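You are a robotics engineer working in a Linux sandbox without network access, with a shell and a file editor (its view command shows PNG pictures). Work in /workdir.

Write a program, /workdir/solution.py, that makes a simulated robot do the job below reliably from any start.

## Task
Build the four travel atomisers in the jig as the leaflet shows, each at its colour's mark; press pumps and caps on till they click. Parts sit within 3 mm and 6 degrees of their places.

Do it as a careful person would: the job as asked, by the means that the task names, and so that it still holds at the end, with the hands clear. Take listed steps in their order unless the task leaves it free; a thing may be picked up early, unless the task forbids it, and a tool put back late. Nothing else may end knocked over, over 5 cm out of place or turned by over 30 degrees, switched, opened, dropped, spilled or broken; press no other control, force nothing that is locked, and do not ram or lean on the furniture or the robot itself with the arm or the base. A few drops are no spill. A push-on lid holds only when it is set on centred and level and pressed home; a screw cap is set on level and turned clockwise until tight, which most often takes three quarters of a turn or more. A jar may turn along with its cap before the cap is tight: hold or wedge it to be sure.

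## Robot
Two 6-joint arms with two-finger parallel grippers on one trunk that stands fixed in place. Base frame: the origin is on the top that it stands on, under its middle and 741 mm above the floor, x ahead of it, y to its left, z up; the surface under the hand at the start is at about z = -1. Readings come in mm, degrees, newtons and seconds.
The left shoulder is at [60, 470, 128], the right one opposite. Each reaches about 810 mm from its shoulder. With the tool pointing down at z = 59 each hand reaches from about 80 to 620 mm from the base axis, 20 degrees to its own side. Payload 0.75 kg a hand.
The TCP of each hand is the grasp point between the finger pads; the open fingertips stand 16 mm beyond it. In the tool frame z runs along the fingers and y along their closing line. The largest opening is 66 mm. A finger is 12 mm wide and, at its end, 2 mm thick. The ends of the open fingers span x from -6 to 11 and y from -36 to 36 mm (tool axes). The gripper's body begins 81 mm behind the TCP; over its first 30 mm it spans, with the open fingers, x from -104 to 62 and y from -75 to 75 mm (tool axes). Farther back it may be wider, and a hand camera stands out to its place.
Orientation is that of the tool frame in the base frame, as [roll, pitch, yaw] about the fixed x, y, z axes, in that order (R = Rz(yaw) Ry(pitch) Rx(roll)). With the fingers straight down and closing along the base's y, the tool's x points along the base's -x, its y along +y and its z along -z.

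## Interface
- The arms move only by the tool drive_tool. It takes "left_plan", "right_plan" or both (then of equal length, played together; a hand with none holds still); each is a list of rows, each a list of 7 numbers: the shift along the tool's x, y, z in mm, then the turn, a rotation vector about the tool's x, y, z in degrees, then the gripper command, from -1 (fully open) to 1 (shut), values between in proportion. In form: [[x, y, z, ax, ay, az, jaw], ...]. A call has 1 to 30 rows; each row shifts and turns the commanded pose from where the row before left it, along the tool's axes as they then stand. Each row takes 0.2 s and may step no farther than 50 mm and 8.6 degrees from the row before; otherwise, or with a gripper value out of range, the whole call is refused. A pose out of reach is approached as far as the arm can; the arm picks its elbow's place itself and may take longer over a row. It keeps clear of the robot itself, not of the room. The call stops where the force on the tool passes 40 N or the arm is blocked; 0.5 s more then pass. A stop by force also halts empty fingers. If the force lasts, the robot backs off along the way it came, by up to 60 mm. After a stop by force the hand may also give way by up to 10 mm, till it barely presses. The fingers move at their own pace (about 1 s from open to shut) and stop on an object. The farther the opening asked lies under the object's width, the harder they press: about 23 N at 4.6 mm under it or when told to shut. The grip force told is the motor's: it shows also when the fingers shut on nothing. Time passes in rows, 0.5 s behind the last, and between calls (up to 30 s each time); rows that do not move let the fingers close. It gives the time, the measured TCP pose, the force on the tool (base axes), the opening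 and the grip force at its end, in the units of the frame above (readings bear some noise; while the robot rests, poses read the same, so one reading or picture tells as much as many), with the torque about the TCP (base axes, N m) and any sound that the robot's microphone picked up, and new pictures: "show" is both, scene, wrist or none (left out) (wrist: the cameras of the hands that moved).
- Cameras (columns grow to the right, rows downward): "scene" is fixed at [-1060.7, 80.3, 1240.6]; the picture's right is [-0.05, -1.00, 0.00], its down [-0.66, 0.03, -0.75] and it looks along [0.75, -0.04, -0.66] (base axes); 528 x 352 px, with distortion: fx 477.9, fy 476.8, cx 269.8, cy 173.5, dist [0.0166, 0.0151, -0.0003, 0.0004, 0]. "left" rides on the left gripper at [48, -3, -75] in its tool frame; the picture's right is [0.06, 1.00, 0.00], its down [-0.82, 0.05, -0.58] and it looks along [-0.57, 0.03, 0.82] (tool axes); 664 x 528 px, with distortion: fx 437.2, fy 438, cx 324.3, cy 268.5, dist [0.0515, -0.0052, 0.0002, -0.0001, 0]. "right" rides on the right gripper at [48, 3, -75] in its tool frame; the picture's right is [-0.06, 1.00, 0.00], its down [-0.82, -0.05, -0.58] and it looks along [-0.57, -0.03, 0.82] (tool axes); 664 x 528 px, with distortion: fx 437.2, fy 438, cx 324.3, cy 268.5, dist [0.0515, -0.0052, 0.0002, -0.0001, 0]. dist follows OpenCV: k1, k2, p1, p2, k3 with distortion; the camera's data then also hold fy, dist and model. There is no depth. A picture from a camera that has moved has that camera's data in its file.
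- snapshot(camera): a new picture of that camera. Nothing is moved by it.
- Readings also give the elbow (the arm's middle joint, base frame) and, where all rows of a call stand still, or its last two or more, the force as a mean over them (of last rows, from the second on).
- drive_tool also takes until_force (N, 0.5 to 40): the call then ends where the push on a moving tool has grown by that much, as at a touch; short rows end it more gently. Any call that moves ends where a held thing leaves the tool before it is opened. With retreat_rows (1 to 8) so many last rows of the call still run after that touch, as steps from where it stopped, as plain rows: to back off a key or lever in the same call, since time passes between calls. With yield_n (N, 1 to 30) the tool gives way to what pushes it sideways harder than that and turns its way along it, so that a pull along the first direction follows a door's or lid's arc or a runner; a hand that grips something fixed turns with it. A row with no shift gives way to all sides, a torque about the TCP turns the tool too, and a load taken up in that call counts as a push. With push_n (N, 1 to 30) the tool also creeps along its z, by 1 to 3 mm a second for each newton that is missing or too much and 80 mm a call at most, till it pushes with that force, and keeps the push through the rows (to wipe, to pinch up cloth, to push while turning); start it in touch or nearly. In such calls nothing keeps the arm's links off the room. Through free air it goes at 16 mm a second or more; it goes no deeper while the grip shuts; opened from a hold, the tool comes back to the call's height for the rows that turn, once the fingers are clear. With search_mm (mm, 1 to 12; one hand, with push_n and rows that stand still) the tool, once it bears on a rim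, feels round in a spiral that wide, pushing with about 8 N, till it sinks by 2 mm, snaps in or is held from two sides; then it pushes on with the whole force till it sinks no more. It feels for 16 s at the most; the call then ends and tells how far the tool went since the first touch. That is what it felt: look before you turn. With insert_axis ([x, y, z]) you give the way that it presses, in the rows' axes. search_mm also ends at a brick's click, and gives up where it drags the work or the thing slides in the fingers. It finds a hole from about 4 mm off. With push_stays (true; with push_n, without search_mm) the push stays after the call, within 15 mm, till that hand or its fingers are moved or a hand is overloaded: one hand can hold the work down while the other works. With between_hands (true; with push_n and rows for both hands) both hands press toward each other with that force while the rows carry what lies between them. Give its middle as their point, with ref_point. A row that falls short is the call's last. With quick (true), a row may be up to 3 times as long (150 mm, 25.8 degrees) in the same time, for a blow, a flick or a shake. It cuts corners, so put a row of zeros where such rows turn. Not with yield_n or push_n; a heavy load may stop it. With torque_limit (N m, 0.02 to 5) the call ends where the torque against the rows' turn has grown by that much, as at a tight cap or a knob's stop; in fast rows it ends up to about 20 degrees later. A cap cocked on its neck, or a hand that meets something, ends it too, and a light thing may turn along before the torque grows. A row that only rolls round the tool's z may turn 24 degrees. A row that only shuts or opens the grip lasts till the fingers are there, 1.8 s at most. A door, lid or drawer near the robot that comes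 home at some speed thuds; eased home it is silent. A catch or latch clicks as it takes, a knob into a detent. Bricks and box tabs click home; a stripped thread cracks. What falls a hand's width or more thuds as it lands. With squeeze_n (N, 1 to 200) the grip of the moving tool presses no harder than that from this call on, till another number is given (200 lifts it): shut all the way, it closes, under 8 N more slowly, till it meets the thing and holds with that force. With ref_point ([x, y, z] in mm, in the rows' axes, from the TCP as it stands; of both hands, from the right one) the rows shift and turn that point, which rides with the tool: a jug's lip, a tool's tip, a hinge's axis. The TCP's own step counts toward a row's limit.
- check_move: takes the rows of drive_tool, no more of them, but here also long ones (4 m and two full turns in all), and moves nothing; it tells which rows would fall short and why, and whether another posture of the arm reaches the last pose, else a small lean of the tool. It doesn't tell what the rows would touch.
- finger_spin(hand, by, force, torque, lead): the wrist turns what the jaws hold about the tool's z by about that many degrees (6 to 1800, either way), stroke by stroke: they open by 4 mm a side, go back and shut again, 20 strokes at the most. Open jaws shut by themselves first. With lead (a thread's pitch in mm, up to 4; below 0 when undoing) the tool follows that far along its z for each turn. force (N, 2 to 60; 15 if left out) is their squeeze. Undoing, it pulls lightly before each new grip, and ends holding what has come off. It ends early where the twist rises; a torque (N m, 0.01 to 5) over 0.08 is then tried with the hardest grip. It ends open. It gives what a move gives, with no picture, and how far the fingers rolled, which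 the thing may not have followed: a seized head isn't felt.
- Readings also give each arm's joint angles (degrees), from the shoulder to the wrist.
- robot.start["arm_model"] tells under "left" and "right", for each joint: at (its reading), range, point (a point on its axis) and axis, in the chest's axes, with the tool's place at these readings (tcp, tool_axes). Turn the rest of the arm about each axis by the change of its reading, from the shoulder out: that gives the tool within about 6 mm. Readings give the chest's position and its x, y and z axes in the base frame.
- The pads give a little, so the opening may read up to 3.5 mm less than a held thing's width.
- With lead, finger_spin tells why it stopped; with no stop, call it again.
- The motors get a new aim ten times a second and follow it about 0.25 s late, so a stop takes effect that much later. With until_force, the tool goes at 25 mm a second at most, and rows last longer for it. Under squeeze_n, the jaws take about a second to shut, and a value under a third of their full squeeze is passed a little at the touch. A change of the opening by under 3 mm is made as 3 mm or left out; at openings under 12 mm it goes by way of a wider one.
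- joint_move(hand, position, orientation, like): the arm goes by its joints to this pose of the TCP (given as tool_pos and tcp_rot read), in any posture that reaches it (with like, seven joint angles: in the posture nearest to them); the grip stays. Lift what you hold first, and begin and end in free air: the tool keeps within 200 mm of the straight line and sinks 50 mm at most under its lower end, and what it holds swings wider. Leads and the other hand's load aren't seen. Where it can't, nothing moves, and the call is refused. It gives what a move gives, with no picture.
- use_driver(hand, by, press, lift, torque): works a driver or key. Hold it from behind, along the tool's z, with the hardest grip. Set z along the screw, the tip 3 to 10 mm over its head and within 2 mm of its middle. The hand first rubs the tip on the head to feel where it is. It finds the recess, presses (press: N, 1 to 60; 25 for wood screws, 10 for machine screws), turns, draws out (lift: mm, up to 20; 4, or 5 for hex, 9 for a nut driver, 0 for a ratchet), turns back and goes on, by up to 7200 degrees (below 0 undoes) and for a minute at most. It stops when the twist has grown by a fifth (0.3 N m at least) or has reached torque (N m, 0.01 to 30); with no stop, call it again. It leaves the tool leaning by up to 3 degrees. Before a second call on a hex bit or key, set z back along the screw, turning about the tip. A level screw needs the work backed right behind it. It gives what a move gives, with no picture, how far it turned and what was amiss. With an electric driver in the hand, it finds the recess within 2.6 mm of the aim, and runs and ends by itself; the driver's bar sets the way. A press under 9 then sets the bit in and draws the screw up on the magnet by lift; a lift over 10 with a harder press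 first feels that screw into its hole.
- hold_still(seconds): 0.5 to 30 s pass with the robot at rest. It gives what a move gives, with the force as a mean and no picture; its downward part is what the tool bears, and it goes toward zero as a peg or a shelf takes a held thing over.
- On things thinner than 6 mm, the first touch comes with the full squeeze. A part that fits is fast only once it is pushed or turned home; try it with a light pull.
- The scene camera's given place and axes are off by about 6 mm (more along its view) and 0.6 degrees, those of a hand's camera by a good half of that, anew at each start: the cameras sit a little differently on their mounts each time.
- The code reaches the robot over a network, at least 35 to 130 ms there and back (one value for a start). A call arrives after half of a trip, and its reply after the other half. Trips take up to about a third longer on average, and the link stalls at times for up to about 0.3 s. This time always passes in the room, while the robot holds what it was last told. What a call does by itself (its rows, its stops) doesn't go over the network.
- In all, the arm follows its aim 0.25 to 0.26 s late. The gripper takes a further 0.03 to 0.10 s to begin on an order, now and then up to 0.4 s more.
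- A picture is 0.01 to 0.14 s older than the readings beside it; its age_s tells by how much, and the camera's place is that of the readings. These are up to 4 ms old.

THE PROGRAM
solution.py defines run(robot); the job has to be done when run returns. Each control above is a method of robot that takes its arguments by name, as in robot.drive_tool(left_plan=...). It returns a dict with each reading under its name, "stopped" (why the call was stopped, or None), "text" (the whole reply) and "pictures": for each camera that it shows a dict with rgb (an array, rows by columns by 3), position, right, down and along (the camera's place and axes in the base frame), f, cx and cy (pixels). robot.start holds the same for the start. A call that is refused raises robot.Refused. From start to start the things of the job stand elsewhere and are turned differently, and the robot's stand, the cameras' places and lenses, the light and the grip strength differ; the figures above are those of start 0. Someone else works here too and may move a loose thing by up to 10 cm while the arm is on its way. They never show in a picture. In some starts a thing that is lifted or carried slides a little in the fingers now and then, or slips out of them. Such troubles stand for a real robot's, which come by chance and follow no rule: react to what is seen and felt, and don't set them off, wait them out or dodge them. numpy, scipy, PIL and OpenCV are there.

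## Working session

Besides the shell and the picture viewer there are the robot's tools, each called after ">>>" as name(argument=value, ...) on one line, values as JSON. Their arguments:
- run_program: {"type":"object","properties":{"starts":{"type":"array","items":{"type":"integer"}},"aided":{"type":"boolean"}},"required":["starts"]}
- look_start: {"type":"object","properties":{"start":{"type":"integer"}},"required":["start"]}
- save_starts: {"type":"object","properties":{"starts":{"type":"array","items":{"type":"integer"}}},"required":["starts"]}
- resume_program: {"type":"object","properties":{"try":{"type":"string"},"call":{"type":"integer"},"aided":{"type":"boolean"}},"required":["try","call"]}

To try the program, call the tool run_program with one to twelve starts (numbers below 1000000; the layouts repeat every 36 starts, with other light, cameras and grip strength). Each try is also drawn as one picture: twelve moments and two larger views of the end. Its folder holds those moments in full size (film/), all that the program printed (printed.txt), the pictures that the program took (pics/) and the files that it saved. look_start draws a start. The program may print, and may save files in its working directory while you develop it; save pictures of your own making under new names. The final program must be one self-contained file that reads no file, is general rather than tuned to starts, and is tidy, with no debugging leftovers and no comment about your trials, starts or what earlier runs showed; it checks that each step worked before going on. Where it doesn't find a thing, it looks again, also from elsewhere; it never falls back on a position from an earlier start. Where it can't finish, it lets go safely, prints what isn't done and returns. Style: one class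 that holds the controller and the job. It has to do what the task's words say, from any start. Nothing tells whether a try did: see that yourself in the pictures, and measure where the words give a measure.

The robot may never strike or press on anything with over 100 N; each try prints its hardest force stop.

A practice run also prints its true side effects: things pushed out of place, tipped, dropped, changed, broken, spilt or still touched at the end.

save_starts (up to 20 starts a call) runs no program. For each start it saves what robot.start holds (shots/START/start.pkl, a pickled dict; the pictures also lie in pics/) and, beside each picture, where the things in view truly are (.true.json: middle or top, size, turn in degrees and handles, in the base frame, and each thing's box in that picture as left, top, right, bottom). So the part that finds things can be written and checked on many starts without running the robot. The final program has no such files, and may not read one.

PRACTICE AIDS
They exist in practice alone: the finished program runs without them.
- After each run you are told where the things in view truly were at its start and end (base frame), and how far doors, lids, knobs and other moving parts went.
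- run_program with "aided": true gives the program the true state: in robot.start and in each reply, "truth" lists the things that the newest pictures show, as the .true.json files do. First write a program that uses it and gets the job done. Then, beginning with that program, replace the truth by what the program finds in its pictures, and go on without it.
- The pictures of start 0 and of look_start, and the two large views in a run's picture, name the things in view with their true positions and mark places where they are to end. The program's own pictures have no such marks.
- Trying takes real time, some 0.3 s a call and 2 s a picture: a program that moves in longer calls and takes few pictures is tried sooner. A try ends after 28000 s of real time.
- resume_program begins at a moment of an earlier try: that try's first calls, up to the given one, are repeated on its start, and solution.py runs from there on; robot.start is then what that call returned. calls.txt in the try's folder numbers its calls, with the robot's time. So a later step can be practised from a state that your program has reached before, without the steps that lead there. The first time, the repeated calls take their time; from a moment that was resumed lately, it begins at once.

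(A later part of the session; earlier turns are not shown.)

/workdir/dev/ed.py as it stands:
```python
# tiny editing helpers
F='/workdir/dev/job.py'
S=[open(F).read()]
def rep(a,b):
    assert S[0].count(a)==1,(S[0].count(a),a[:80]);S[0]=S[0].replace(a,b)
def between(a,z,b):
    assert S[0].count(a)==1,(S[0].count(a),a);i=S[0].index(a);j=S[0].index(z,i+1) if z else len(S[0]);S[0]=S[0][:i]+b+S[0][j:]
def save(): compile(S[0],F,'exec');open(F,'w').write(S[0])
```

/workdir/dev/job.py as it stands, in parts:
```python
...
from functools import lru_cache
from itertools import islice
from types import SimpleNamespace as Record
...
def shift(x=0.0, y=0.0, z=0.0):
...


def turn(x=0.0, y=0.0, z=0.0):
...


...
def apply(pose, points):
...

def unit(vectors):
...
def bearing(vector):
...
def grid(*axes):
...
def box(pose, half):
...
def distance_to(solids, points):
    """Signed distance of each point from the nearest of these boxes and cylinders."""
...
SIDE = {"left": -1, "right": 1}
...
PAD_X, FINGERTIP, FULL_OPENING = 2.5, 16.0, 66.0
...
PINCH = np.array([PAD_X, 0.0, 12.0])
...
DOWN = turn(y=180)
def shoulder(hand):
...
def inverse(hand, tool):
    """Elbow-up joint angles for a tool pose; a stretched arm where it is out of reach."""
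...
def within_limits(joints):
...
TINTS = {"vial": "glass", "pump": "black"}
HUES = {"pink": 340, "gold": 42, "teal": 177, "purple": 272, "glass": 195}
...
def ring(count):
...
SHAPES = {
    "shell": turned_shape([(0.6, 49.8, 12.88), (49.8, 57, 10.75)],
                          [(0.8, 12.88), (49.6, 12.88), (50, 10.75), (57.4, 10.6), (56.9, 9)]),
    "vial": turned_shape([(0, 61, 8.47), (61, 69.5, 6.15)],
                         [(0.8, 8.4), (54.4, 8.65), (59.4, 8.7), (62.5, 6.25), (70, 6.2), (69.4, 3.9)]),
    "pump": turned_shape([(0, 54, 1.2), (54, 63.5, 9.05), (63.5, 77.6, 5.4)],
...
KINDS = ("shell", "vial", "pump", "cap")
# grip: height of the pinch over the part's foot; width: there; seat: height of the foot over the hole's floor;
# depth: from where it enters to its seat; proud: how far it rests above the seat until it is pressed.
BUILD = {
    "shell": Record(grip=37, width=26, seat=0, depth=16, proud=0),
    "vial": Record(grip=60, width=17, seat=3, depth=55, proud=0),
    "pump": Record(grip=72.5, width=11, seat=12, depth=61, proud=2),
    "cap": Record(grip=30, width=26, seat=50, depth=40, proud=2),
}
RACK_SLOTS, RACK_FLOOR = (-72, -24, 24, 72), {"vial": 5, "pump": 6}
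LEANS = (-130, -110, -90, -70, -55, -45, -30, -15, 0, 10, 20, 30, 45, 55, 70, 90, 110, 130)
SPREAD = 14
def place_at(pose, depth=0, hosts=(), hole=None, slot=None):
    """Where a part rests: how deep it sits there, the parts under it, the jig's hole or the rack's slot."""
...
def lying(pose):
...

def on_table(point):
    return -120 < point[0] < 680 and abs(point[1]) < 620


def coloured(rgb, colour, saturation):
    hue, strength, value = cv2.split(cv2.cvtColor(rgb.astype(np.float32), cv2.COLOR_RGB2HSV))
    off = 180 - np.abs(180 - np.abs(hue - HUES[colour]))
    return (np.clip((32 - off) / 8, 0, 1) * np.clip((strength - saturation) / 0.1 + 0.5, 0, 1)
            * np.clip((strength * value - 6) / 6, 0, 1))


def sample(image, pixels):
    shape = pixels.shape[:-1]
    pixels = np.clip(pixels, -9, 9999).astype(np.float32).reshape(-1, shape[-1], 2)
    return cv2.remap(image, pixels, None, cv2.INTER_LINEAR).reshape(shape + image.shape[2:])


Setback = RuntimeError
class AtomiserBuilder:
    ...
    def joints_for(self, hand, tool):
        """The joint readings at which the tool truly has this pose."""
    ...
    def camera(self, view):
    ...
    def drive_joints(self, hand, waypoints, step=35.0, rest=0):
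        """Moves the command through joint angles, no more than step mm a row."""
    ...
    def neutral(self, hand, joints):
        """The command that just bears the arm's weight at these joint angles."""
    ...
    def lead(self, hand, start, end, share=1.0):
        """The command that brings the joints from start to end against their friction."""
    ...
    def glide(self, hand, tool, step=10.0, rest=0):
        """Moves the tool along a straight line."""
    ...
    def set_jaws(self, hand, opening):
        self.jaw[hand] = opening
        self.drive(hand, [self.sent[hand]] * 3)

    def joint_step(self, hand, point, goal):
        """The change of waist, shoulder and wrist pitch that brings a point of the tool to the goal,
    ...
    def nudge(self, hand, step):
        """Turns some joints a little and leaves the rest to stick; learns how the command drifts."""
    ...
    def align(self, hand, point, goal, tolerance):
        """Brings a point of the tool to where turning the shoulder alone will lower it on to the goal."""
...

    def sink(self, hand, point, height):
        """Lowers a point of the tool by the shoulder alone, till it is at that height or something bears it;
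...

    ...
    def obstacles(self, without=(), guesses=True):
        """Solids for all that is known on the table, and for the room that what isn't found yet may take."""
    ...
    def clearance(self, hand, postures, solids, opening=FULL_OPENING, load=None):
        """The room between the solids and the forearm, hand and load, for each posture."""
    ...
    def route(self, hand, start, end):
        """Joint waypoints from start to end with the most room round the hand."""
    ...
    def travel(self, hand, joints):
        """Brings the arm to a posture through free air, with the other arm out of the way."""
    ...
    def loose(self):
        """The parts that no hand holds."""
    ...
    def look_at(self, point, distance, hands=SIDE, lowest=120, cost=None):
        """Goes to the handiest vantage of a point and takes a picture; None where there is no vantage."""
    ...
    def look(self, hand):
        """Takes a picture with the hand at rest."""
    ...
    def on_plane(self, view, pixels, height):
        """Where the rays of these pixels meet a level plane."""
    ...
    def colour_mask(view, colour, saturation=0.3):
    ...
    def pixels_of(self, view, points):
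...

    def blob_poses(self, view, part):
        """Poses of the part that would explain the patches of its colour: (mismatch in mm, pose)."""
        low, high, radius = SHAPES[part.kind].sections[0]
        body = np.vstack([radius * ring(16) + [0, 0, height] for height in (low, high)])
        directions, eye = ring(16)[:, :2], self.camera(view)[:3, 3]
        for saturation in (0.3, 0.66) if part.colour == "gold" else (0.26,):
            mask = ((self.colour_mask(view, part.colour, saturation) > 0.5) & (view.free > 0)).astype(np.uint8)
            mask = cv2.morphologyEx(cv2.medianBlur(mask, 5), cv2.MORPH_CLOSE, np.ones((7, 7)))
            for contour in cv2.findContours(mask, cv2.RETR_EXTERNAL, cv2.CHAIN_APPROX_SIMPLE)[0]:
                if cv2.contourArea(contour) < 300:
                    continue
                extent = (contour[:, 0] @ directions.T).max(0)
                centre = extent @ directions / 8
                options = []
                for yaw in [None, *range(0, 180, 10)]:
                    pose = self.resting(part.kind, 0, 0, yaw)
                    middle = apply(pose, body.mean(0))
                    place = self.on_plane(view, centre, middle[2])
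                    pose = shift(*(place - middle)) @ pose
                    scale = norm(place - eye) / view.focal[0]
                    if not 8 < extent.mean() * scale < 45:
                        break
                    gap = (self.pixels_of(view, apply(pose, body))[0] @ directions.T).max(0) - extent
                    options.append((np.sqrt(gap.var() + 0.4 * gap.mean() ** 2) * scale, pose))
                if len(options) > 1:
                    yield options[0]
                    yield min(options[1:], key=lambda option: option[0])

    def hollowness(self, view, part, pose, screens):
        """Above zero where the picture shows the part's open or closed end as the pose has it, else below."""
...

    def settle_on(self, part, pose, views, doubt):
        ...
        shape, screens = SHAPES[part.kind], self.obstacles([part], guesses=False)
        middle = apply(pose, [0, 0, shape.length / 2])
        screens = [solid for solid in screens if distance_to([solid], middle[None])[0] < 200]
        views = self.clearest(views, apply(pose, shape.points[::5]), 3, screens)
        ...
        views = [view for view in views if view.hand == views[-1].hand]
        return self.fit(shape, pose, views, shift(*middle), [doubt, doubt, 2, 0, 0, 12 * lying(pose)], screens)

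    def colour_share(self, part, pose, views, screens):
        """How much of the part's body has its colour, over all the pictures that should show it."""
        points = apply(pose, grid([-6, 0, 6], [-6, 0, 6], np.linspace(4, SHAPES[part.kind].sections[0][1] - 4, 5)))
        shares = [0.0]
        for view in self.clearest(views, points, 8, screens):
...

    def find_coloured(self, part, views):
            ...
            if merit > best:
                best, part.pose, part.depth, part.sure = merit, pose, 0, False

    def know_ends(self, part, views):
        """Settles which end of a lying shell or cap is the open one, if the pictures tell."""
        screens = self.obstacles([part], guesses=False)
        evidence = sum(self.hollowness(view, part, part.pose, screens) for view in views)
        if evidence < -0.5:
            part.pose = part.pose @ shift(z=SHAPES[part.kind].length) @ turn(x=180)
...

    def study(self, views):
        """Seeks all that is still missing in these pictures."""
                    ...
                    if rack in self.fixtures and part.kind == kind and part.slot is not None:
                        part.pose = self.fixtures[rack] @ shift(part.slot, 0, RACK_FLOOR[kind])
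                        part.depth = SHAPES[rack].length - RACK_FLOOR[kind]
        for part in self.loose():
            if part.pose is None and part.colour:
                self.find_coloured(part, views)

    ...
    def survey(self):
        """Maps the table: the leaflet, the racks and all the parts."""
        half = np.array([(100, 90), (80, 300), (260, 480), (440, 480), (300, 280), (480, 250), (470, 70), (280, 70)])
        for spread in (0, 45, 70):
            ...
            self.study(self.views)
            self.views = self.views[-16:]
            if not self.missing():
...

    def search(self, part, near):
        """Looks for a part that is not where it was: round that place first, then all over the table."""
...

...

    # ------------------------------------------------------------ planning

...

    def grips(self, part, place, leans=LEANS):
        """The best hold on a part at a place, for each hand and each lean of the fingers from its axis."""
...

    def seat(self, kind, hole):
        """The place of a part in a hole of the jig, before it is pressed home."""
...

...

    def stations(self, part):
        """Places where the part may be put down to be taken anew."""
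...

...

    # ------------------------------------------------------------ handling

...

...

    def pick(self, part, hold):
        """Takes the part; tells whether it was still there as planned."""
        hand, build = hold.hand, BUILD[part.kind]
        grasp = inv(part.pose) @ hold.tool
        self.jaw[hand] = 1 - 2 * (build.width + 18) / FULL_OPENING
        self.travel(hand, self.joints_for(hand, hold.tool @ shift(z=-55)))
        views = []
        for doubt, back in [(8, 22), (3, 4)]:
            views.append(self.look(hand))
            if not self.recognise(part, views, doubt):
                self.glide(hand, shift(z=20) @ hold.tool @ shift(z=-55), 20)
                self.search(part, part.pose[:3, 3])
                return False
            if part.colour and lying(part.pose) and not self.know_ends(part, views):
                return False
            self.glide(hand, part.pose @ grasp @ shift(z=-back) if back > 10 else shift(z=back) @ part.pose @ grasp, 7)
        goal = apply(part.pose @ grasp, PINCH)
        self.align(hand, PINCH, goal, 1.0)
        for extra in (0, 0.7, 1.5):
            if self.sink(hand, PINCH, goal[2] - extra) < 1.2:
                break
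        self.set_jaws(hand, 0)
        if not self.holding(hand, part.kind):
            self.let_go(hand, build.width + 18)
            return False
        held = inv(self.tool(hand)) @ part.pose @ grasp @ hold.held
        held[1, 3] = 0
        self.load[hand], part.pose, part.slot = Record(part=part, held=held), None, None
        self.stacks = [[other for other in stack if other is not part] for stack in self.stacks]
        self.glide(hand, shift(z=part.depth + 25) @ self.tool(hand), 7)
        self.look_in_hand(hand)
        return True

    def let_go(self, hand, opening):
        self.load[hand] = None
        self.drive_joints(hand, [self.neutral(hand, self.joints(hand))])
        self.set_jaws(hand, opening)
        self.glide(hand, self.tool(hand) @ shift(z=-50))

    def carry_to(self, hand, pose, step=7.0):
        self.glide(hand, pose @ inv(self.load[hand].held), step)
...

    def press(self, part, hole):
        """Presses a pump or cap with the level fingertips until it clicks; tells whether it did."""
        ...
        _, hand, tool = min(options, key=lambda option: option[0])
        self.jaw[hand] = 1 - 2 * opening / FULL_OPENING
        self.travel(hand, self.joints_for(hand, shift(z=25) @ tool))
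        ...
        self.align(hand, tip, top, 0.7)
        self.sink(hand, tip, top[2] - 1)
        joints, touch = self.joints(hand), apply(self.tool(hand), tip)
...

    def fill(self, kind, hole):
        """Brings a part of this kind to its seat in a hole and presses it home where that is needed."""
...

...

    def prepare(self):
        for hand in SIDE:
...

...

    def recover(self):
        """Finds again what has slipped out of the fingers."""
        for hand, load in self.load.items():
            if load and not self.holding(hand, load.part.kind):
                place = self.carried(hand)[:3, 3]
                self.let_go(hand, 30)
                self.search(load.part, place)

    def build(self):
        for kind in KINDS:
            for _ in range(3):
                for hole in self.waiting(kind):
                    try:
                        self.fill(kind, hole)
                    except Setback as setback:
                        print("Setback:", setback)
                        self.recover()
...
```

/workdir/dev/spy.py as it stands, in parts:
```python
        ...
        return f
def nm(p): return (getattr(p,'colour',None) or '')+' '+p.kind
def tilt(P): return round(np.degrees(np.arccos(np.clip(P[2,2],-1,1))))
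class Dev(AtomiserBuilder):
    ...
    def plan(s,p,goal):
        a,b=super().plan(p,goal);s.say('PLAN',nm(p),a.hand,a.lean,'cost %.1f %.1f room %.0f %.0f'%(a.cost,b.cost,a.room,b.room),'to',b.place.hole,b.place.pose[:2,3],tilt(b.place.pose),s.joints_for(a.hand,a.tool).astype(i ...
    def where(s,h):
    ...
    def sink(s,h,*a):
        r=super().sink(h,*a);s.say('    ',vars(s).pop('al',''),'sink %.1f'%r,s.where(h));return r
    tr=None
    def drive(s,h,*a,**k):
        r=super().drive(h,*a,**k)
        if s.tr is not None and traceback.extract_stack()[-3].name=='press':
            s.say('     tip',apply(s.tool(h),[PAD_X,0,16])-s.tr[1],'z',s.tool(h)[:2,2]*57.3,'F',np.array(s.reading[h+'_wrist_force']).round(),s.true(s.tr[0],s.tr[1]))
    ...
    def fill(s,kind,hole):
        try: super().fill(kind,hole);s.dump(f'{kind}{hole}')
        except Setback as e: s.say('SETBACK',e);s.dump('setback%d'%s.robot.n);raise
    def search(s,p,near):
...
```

```bash
cd /workdir/dev && python - <<'E'
from ed import *
between('''# grip: height of the pinch''','''RACK_SLOTS, RACK_FLOOR''','''# grip: height of the pinch over the part's foot; width: there; seat: height of the foot over the hole's floor;
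# depth: from where it enters to its seat; proud: how far it rests above the seat until it is pressed;
# body: the section that has the part's colour; match: the share of its outline that a picture must confirm.
BUILD = {
    "shell": Record(grip=37, width=26, seat=0, depth=16, proud=0, body=0, match=0.55),
    "vial": Record(grip=60, width=17, seat=3, depth=55, proud=0, body=0, match=0.5),
    "pump": Record(grip=72.5, width=11, seat=12, depth=61, proud=2, body=2, match=0.55),
    "cap": Record(grip=30, width=26, seat=50, depth=40, proud=2, body=0, match=0.55),
}
''')
between('''def coloured(rgb''','''def sample(''','''def coloured(rgb, colour, saturation):
    """1 where the pixels have the colour, fading to 0."""
    hue, strength, value = cv2.split(cv2.cvtColor(rgb.astype(np.float32), cv2.COLOR_RGB2HSV))
    if colour == "black":
        return np.clip((75 - value) / 20, 0, 1) * (strength < 0.4)
    if colour == "glass":
        strength = 3.5 * strength
    off = 180 - np.abs(180 - np.abs(hue - HUES[colour]))
    return (np.clip((32 - off) / 8, 0, 1) * np.clip((strength - saturation) / 0.1 + 0.5, 0, 1)
            * np.clip((strength * value - 6) / 6, 0, 1))


''')
rep('''def on_table(point):''','''def middle_of(part, pose):
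    return apply(pose, [0, 0, SHAPES[part.kind].length / 2])


def on_table(point):''')
between('''    def blob_poses(''','''    def hollowness''','''    def blob_poses(self, view, part):
        """Poses of the part that would explain the patches of its colour: (mismatch in mm, pose)."""
        low, high, radius = SHAPES[part.kind].sections[BUILD[part.kind].body]
        body = np.vstack([radius * ring(16) + [0, 0, height] for height in (low, high)])
        directions, eye = ring(16)[:, :2], self.camera(view)[:3, 3]
        for saturation in (0.3, 0.66) if part.colour == "gold" else (0.26,):
            mask = ((self.colour_mask(view, part.colour, saturation) > 0.5) & (view.free > 0)).astype(np.uint8)
            mask = cv2.morphologyEx(cv2.medianBlur(mask, 5), cv2.MORPH_CLOSE, np.ones((7, 7)))
            for contour in cv2.findContours(mask, cv2.RETR_EXTERNAL, cv2.CHAIN_APPROX_SIMPLE)[0]:
                if cv2.contourArea(contour) < 0.5 * radius * (high - low):
                    continue
                extent = (contour[:, 0] @ directions.T).max(0)
                centre = extent @ directions / 8
                options = []
                for yaw in [None, *range(0, 180, 10)]:
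                    pose = self.resting(part.kind, 0, 0, yaw)
                    middle = apply(pose, body.mean(0))
                    place = self.on_plane(view, centre, middle[2])
                    pose = shift(*(place - middle)) @ pose
                    scale = norm(place - eye) / view.focal[0]
                    if not 0.6 * radius < extent.mean() * scale < high - low:
                        break
                    gap = (self.pixels_of(view, apply(pose, body))[0] @ directions.T).max(0) - extent
                    options.append((np.sqrt(gap.var() + 0.4 * gap.mean() ** 2) * scale, pose))
                if len(options) > 1:
                    yield options[0]
                    yield min(options[1:], key=lambda option: option[0])

''')
rep('''        middle = apply(pose, [0, 0, shape.length / 2])
        screens = [solid for''','''        middle, sway = middle_of(part, pose), 8 * (part.kind == "pump" and lying(pose))
        screens = [solid for''')
rep("[doubt, doubt, 2, 0, 0, 12 * lying(pose)]","[doubt, doubt, 2, sway, sway, 12 * lying(pose)]")
rep('''        points = apply(pose, grid([-6, 0, 6], [-6, 0, 6], np.linspace(4, SHAPES[part.kind].sections[0][1] - 4, 5)))
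''','''        low, high, radius = SHAPES[part.kind].sections[BUILD[part.kind].body]
        across = np.linspace(-0.46, 0.46, 3) * radius
        points = apply(pose, grid(across, across, np.linspace(low + 4, high - 4, 5)))
''')
rep('''                        part.pose = self.fixtures[rack] @ shift(part.slot, 0, RACK_FLOOR[kind])
                        part.depth = SHAPES[rack].length - RACK_FLOOR[kind]
        for part in self.loose():
            if part.pose is None and part.colour:
''','''                        self.put(part, self.slot(kind, part.slot))
        for part in self.loose():
            if part.pose is None and part.slot is None:
''')
rep('''    def study(self, views):''','''    def put(self, part, place):
        """Notes where a part is; None for a place that isn't known."""
        part.pose, part.depth, part.slot = (place.pose, place.depth, place.slot) if place else (None, 0, None)
        self.stacks = [[other for other in stack if other is not part] for stack in self.stacks]
        part.done = False
        if place and place.hole is not None:
            self.stacks[place.hole].append(part)

    def study(self, views):''')
rep("[(100, 90), (80, 300),","[(110, 60), (50, 190), (100, 320),")
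rep("self.views[-16:]","self.views[-18:]")
between('''    def search(self''','''    # ------------------------------------------------------------ planning''','''    def side_views(self, point):
        """Two slanting pictures of a point from different sides."""
        views = []

        def cost(vantage):
            return 4 * abs(vantage.sight[2] + 0.65) + sum(
                2 * max(0, vantage.sight @ unit(point - self.camera(view)[:3, 3]) - 0.6) for view in views)

        for _ in range(2):
            view = self.look_at(point, 200, [views[0].hand] if views else SIDE, 100, cost)
            views += [view] if view else []
        return views

    def spot_at(self, part, place):
        """Looks whether the part is in this place or has lodged above it."""
        views = self.side_views(apply(place.pose, [0, 0, SHAPES[part.kind].length]))
        fits = [self.settle_on(part, shift(z=up) @ place.pose, views, 3) for up in range(0, int(place.depth) + 3, 4)]
        part.pose = max(fits, key=lambda fit: fit[1])[0]
        if not self.recognise(part, views, 2):
            part.pose = None
            return False
        up = part.pose[2, 3] - place.pose[2, 3]
        self.put(part, place if up < 3 else place_at(part.pose, place.depth - up))
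        return True

    def search(self, part, near):
        """Looks for a part that is not where it was: in the seats and slots there, round about, then all over."""
        part.misses += 1
        if part.slot is not None and part.misses < 3:
            self.fixtures.pop(part.kind + " rack", None)
            part.pose = None
        else:
            self.put(part, None)
            for place in self.openings(part.kind):
                if norm(place.pose[:2, 3] - near[:2]) < 20 and self.spot_at(part, place):
                    return
        views = []
        for place in near[:2] + np.vstack([[0, 0], 90 * ring(4)[:, :2], 200 * ring(7)[:, :2]]):
            if on_table(place):
                views += self.sweep([place], 280)
                if len(views) > 1:
                    self.study(views[-4:])
            if not self.missing():
                return
        self.survey()

    def inspect(self, part):
        """Looks into the end of a lying part until it is known which way round it lies."""
        for _ in range(3):
            if part.pose is None or part.sure or not lying(part.pose):
                return
            middle = middle_of(part, part.pose)
            view = self.look_at(middle, 200, lowest=90, cost=lambda vantage: self.random.uniform(0, 0.3)
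                                + 8 * max(0, 0.65 - abs(vantage.sight @ part.pose[:3, 2])))
            if view is not None and self.recognise(part, [view], 7):
                self.know_ends(part, [view])
            elif view is not None:
                self.search(part, middle)

    def recognise(self, part, views, doubt):
        """Corrects a part's pose by these pictures; tells whether it is still there."""
        pose, agreement = self.settle_on(part, part.pose, views, doubt)
        there = agreement > BUILD[part.kind].match and (
            part.colour == "glass" or self.colour_share(part, pose, views[-1:], []) > 0.4)
        if there:
            part.pose = pose
        return there

''')
between('''    def grips(''','''    def seat(''','''    def best_hold(self, part, place, hand, lean, held, solids):
        """The easiest turn of the hand round a part that it holds so at this place; None where there is no room."""
        flat, options, best = lying(place.pose), [], None
        outward = bearing(place.pose[:3, :3].T @ ([0, 0, -lean] if flat else place.pose[:3, 3] - shoulder(hand)))
        for spin in range(-20, 21, 10) if flat else range(-180, 180, 15):
            tool = place.pose @ turn(z=outward + spin) @ inv(held)
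            postures = [self.joints_for(hand, tool)]
            if tool[2, 2] < -0.45 and within_limits(postures[0]):
                postures += [self.joints_for(hand, shift(z=up) @ tool @ shift(z=-back))
                             for up, back in [(0, 25), (0, 55), (20, 0), (place.depth + 25, 0)]]
                if all(within_limits(joints) for joints in postures):
                    options.append((max(map(self.strain, postures)) + flat * (spin / 12) ** 2, tool, postures))
        for cost, tool, postures in sorted(options, key=lambda option: option[0]):
            if best and cost >= best.cost:
                break
            room = self.clearance(hand, postures, solids, BUILD[part.kind].width + SPREAD).min()
            cost += (max(0, 13 - room) / 6) ** 2 + 3 * max(0, 3 - room)
            if room > -2 and not (best and cost >= best.cost):
                best = Record(hand=hand, lean=lean, tool=tool, held=held, cost=cost, place=place, room=room)
        return best

    def surroundings(self, part, place):
        return self.obstacles([part, *place.hosts]) + [box(shift(z=self.table - 58), (2000, 2000, 50))]

    def grips(self, part, place, leans=LEANS):
        """The best hold on a part at a place, for each hand and each lean of the fingers from its axis."""
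        solids, holds = self.surroundings(part, place), {}
        slant = np.degrees(np.arccos(np.clip(place.pose[2, 2], -1, 1)))
        for hand, lean in product(SIDE, leans):
            held = inv(shift(z=BUILD[part.kind].grip) @ turn(y=-lean) @ DOWN @ shift(*-PINCH))
            hold = abs(abs(lean) - slant) < 57 and self.best_hold(part, place, hand, lean, held, solids)
            if hold:
                hold.cost += ((abs(lean) - slant if slant > 45 else lean - 10) / 45) ** 2
                hold.cost += self.random.uniform(0, 0.5 * part.misses)
                holds[hand, lean] = hold
        return holds

''')
rep("from itertools import islice","from itertools import islice, product")
between('''    def stations(''','''    # ------------------------------------------------------------ handling''','''    def openings(self, kind):
        """The seats in the jig and the slots in a rack that are free for a part of this kind."""
        taken = [part.slot for part in self.parts if part.kind == kind]
        return ([self.seat(kind, hole) for hole, stack in enumerate(self.stacks) if len(stack) == KINDS.index(kind)]
                + [self.slot(kind, slot) for slot in RACK_SLOTS if kind + " rack" in self.fixtures and slot not in taken])

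    def stations(self, part, lie):
        """Places where the part may be put down, upright or also lying, to be taken anew."""
        cells = grid(np.arange(110, 440, 15), np.arange(-420, 421, 15), [self.table + 12])
        room = distance_to(self.obstacles([part]), cells)
        merit = np.minimum(room, 90) - 0.12 * norm(cells - self.jig[:3, 3], axis=1) + self.random.uniform(0, 8, len(cells))
        merit[(room < 16 + SHAPES[part.kind].length / 2) | (norm(cells[:, :2] * [1, 0.6], axis=1) < 170)] = -np.inf
        places = self.openings(part.kind) if part.kind in RACK_FLOOR else []
        for _ in range(6):
            if merit.max() > -np.inf:
                x, y, _ = cells[merit.argmax()]
                merit[norm(cells[:, :2] - [x, y], axis=1) < 100] = -np.inf
                inward = bearing(shoulder("left" if y > 0 else "right")[:2] - [x, y])
                yaws = ([] if part.kind in RACK_FLOOR else [None]) + ([inward - 70, inward, inward + 70] if lie else [])
                places += [place_at(self.resting(part.kind, x, y, yaw)) for yaw in yaws]
        return places

    def plan(self, part, goal):
        """The first move, as the holds to take and to leave it, on the easiest way to bring a part to the goal."""
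        hosts = [other for stack in self.stacks for other in stack if norm((other.pose - part.pose)[:2, 3]) < 10]
        first = self.grips(part, place_at(part.pose, part.depth, hosts))
        last = self.grips(part, goal, [lean for lean in LEANS if -20 < lean < 35 or part.kind in RACK_FLOOR])

        def link(here, there):
            return min(((here[key].cost + there[key].cost + 2.5, here[key], there[key]) for key in here if key in there),
                       key=lambda move: move[0], default=(np.inf, None, None))

        ways = [link(first, last)]
        if ways[0][0] > 5.5:
            stops = [self.grips(part, place) for place in self.stations(part, part.pose[2, 2] < 0.7)]
            onward = [link(stop, last)[0] for stop in stops]
            for _ in range(2):
                onward = [min(rest, *(link(stop, other)[0] + then for other, then in zip(stops, onward)))
                          for stop, rest in zip(stops, onward)]
            ways += [(link(first, stop)[0] + rest, *link(first, stop)[1:]) for stop, rest in zip(stops, onward)]
        cost, take, leave = min(ways, key=lambda way: way[0])
        if cost == np.inf:
            raise Setback("no free hold brings the %s to its place" % part.kind)
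        return take, leave

''')
between('''    def pick(self''','''    def press(self''','''    def pick(self, part, hold):
        """Takes the part; tells whether it was still there as planned."""
        hand, build = hold.hand, BUILD[part.kind]
        grasp = inv(part.pose) @ hold.tool
        self.jaw[hand] = build.width + SPREAD
        self.travel(hand, self.joints_for(hand, hold.tool @ shift(z=-55)))
        views = []
        for doubt, back, up in [(8, 22, 0), (3, 0, 4)]:
            views.append(self.look(hand))
            if not self.recognise(part, views, doubt):
                self.glide(hand, shift(z=20) @ hold.tool @ shift(z=-55), 20)
                self.search(part, middle_of(part, part.pose))
                return False
            if not part.sure and not self.know_ends(part, views):
                self.glide(hand, hold.tool @ shift(z=-55), 20)
                return False
            self.glide(hand, shift(z=up) @ part.pose @ grasp @ shift(z=-back), 7)
        goal = apply(part.pose @ grasp, PINCH)
        self.align(hand, PINCH, goal, 1.0)
        self.sink(hand, PINCH, goal[2])
        self.set_jaws(hand, 0)
        if not self.holding(hand, part.kind):
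            self.let_go(hand, build.width + SPREAD)
            part.misses += 1
            return False
        held = inv(self.tool(hand)) @ part.pose @ grasp @ hold.held
        held[1, 3] = 0
        lifted = shift(z=part.depth + 25) @ self.tool(hand)
        self.load[hand] = Record(part=part, held=held, lean=hold.lean)
        self.put(part, None)
        self.glide(hand, lifted, 7)
        self.look_in_hand(hand)
        self.heard = ""
        return True

    def let_go(self, hand, opening):
        self.load[hand] = None
        self.drive_joints(hand, [self.neutral(hand, self.joints(hand))])
        self.set_jaws(hand, opening)
        self.glide(hand, shift(z=3) @ self.tool(hand) @ shift(z=-50))

    def carry_to(self, hand, pose, step=7.0):
        self.glide(hand, pose @ inv(self.load[hand].held), step)

    def carried(self, hand):
        return self.tool(hand) @ self.load[hand].held

    def set_down(self, hand, target):
        """Lowers the part until the table bears it."""
        self.carry_to(hand, shift(z=7) @ target)
        self.sink(hand, self.load[hand].held[:3, 3], target[2, 3] - 16)
        return True

    def enter_leaning(self, hand, mouth):
        """Dips the shell's low edge into its hole and draws it against the wall till it sinks in."""
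        foot, solids = self.load[hand].held[:3, 3], self.obstacles()
        starts = {side: mouth @ shift(1.5, 1.8 * side, 6) @ turn(x=10 * side) for side in (-1, 1)}

        def room(side):
            joints = self.joints_for(hand, starts[side] @ inv(self.load[hand].held))
            return min(15, self.clearance(hand, [joints], solids, 26)[0]) - 3 * self.strain(joints)

        side = max(starts, key=room)
        self.carry_to(hand, starts[side], 5)
        self.align(hand, foot, apply(mouth, [0, 1.8 * side, 0]), 0.8)
        self.sink(hand, foot, mouth[2, 3] - 2)
        for pull in (2.2, 3.5):
            joints = self.joints(hand)
            step = self.joint_step(hand, foot, apply(mouth, [0, -pull * side, -3.5]))[0]
            self.drive_joints(hand, [self.lead(hand, joints, joints + step)])
            if self.sink(hand, foot, mouth[2, 3] - 7.5) < 3.5:
                return True
        return False

    def enter_straight(self, hand, mouth, height, deep, scatter):
        """Centres a point on the part's axis over the mouth and lowers it by so much; where it meets the rim,
        lifts it and tries beside that spot."""
        point = apply(self.load[hand].held, [0, 0, height])
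        self.carry_to(hand, mouth @ shift(z=3.5 - height), 5)
        offsets = scatter * ring(4)[[0, 2, 1, 3]] @ turn(z=self.random.uniform(0, 360))[:3, :3]
        for offset in [np.zeros(3), *offsets]:
            self.rise(hand, point, mouth[2, 3] + 1.5)
            self.align(hand, point, mouth[:3, 3] + offset, 0.7)
            if self.sink(hand, point, mouth[2, 3] - deep) < deep - 2.7:
                return True
        return False

    def insert(self, hand, place, target):
        """Lowers the part into or on to its seat; tells whether it has got there."""
        load, mouth = self.load[hand], target @ shift(z=place.depth)
        if load.part.kind == "cap":
            return (self.enter_straight(hand, target @ shift(z=23.5), 0, 7, 2.0)
                    and self.enter_straight(hand, target @ shift(z=5.5), 0, 6, 1.2))
        if load.part.kind == "shell":
            if not self.enter_leaning(hand, mouth):
                return False
            self.carry_to(hand, target @ shift(z=6), 2)
        else:
            if not self.enter_straight(hand, mouth, 0, 7, 2.2):
                return False
            inside = min(25, place.depth - 6)
            self.carry_to(hand, mouth @ shift(z=-inside), 5)
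            self.look_in_hand(hand, place.hosts)
            if norm(apply(self.carried(hand), [0, 0, inside])[:2] - mouth[:2, 3]) > 5.5:
                return False
            if load.part.kind == "pump" and place.hosts:
                return self.enter_straight(hand, mouth, 54, 5.5, 1.2)
            self.carry_to(hand, target @ shift(z=6), 5)
        return self.sink(hand, load.held[:3, 3], target[2, 3] + 2) < (6 if load.part.kind == "shell" else 12)

    def place(self, hand, places):
        """Puts the held part in the handiest of these places and makes sure that it is there."""
        load = self.load[hand]
        part = load.part
        holds = [self.best_hold(part, place, hand, load.lean, load.held, self.surroundings(part, place)) for place in places]
        if not any(holds):
            raise Setback("the %s has turned in the fingers" % part.kind)
        hold = min(filter(None, holds), key=lambda hold: hold.cost + 6 * lying(hold.place.pose))
        place, target = hold.place, hold.tool @ hold.held
        hover = shift(z=place.depth + 22) @ target
        self.travel(hand, self.joints_for(hand, hover @ inv(load.held)))
        for attempt in range(5):
            self.look_in_hand(hand)
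            aim = shift(*self.random.normal(size=2) * 0.4 * attempt) @ target
            if self.insert(hand, place, aim) if place.depth else self.set_down(hand, target):
                break
            self.glide(hand, shift(z=hover[2, 3] - self.carried(hand)[2, 3]) @ self.tool(hand), 7)
        else:
            raise Setback("the %s does not go in" % part.kind)
        if not place.depth:
            place = place_at(shift(*(self.carried(hand) - target)[:3, 3]) @ target)
        self.let_go(hand, BUILD[part.kind].width + SPREAD)
        self.put(part, place)
        if not self.recognise(part, [self.look(hand)], 2 if place.depth else 6):
            self.search(part, middle_of(part, part.pose))

''')
rep('''    def sink(self''','''    def rise(self, hand, point, height):
        """Lifts a point of the tool by the shoulder alone till it is above that height."""
        for _ in range(6):
            if apply(self.tool(hand), point)[2] < height:
                self.nudge(hand, np.eye(6)[1] * -0.25)

    def sink(self''')
rep("self.jaw[hand] = 1 - 2 * opening / FULL_OPENING","self.jaw[hand] = opening")
rep("self.sink(hand, tip, top[2] - 1)","self.sink(hand, tip, top[2])")
rep('''        evidence = sum(self.hollowness(view, part, part.pose, screens) for view in views)
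''','''        evidence = 1 if part.kind in TINTS else sum(self.hollowness(view, part, part.pose, screens) for view in views)
''')
rep("Settles which end of a lying shell","Settles which end of a shell")
rep("best, part.pose, part.depth, part.sure = merit, pose, 0, False","best, part.pose, part.depth, part.sure = merit, pose, 0, part.kind in TINTS")
between('''    def fill(self''','''    def prepare''','''    def move(self, part, goal):
        """Brings the part to the goal, or one step nearer to it."""
        self.inspect(part)
        if part.pose is None:
            raise Setback("a %s is not found" % part.kind)
        take, leave = self.plan(part, goal)
        if self.pick(part, take):
            self.place(take.hand, [leave.place])

    def fill(self, kind, hole):
        """Brings a part of this kind to its seat in a hole and presses it home where that is needed."""
        def seated(part):
            return any(part is other for other in self.stacks[hole])

        def handiness(part):
            return not seated(part), np.inf if part.pose is None else abs(part.pose[1, 3]) + 30 * part.misses

        for _ in range(8):
            part = min((part for part in self.parts if part.kind == kind and not part.done
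                        and part.colour == TINTS.get(kind, self.marks[hole])), key=handiness)
            if not seated(part):
                self.move(part, self.seat(kind, hole))
            elif not BUILD[kind].proud or "snap" in self.heard or any(self.press(part, hole) for _ in range(3)):
                part.done = True
                return
            else:
                self.put(part, place_at(part.pose, part.depth))
        raise Setback("a %s does not get to its seat" % kind)

''')
between('''    def recover(self''','''    def build''','''    def recover(self):
        """Empties the hands after a setback: puts down what they hold and finds what has slipped out."""
        for hand, _ in product(SIDE, range(4)):
            if self.load[hand]:
                part, lost_at = self.load[hand].part, self.carried(hand)
                try:
                    if self.holding(hand, part.kind):
                        part.misses += 1
                        self.place(hand, self.stations(part, True))
                    else:
                        self.let_go(hand, BUILD[part.kind].width + SPREAD)
                        self.search(part, middle_of(part, lost_at))
                except Setback as setback:
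                    print("Setback:", setback)

''')
save()
s=open('spy.py').read()
s=s.replace('''    def drive(s,h,*a,**k):
        r=super().drive(h,*a,**k)
''','''    def rise(s,h,p,z):
        if apply(s.tool(h),p)[2]<z-.7: s.say('     PECK')
        super().rise(h,p,z)
    def drive(s,h,*a,**k):
        q0,c0=s.joints(h),inverse(h,s.sent[h]);r=super().drive(h,*a,**k)
        with open('trace.pkl','ab') as f: pickle.dump((s.robot.n,h,[x.name for x in traceback.extract_stack()[-6:-1]],q0,c0,s.joints(h),inverse(h,s.sent[h]),s.drift[h].copy(),len(a[0])),f)
''')
s=s.replace('''        r=super().sink(h,*a);s.say('    ',vars(s).pop('al',''),'sink %.1f'%r,s.where(h));return r''','''        n=s.robot.n;r=super().sink(h,*a);s.say('    ',vars(s).pop('al',''),'sink n%d %.1f'%(s.robot.n-n,r),s.where(h));return r''')
s=s.replace("def nm(p): return (getattr(p,'colour',None) or '')+' '+p.kind","def nm(p): return ('' if p.kind in TINTS else getattr(p,'colour',''))+' '+p.kind")
s=s.replace("s.say('SETBACK',e);","s.tr=None;s.say('SETBACK',e);")
open('spy.py','w').write(s)
E
cd ..
cat > solution.py <<'E'
import sys; sys.path.insert(0,'/workdir/dev')
from spy import *
def run(robot): main(robot)
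E
cd dev; cat >> off.py <<'E'
def upgrade(b):
    for p in b.parts:
        p.colour=p.colour or TINTS[p.kind];p.misses=getattr(p,'misses',0)
    b.adrift=set();b.jaw={h:(1-j)*33 if abs(j)<=1 else j for h,j in b.jaw.items()};return b
E
cat > t1.py <<'E'
from off import *
def show(b,p,hole):
    t=time.time();a,c=b.plan(p,b.seat(p.kind,hole));print(a.hand,a.lean,'%.1f %.1f room %.0f %.0f'%(a.cost,c.cost,a.room,c.room),c.place.hole,c.place.pose[:3,3],c.place.pose[:3,2],b.joints_for(a.hand,a.tool).round(),'%.1fs'%(time.time()-t))
for path,col,kind in (('026_start4/cap3','pink','cap'),('026_start13/cap3','gold','cap'),('026_start1/shell1','pink','shell')):
    b=upgrade(restore(path));p=[p for p in b.parts if p.kind==kind and p.colour==col][0];show(b,p,b.marks.index(col))
b=restore('026_start3/setback637');v=setview(b,'026_start3',133);upgrade(b);t=time.time();print(np.round(b.route('right',v.joints,np.array([79,36,75,34,28,-49.]))),time.time()-t)
E
python t1.py
```

```text
right 70 2.7 0.4 room 5 15 None [ 153.34 -165.63   10.57] [ 0.76 -0.65  0.  ] [ 36.  27.  96.  18.  71.  20.] 2.3s
right 110 1.0 0.5 room 9 15 None [ 371.69 -159.63    6.86] [ 0.38 -0.93  0.  ] [ 75.  12. 121. -17.  59. 139.] 2.1s
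left 30 1.1 0.3 room 9 15 0 [ 281.58   31.05    0.95] [ 0.  0.  1.] [ 63.  -9. 144.  -7.  72. 163.] 0.3s
[[110.   9. 129. -53.  64. -51.]
 [ 68. -16. 104.   0.  82. -49.]
 [ 79.  31.  63.  23.  43. -35.]
 [ 79.  36.  75.  34.  28. -49.]] 0.1614828109741211
```

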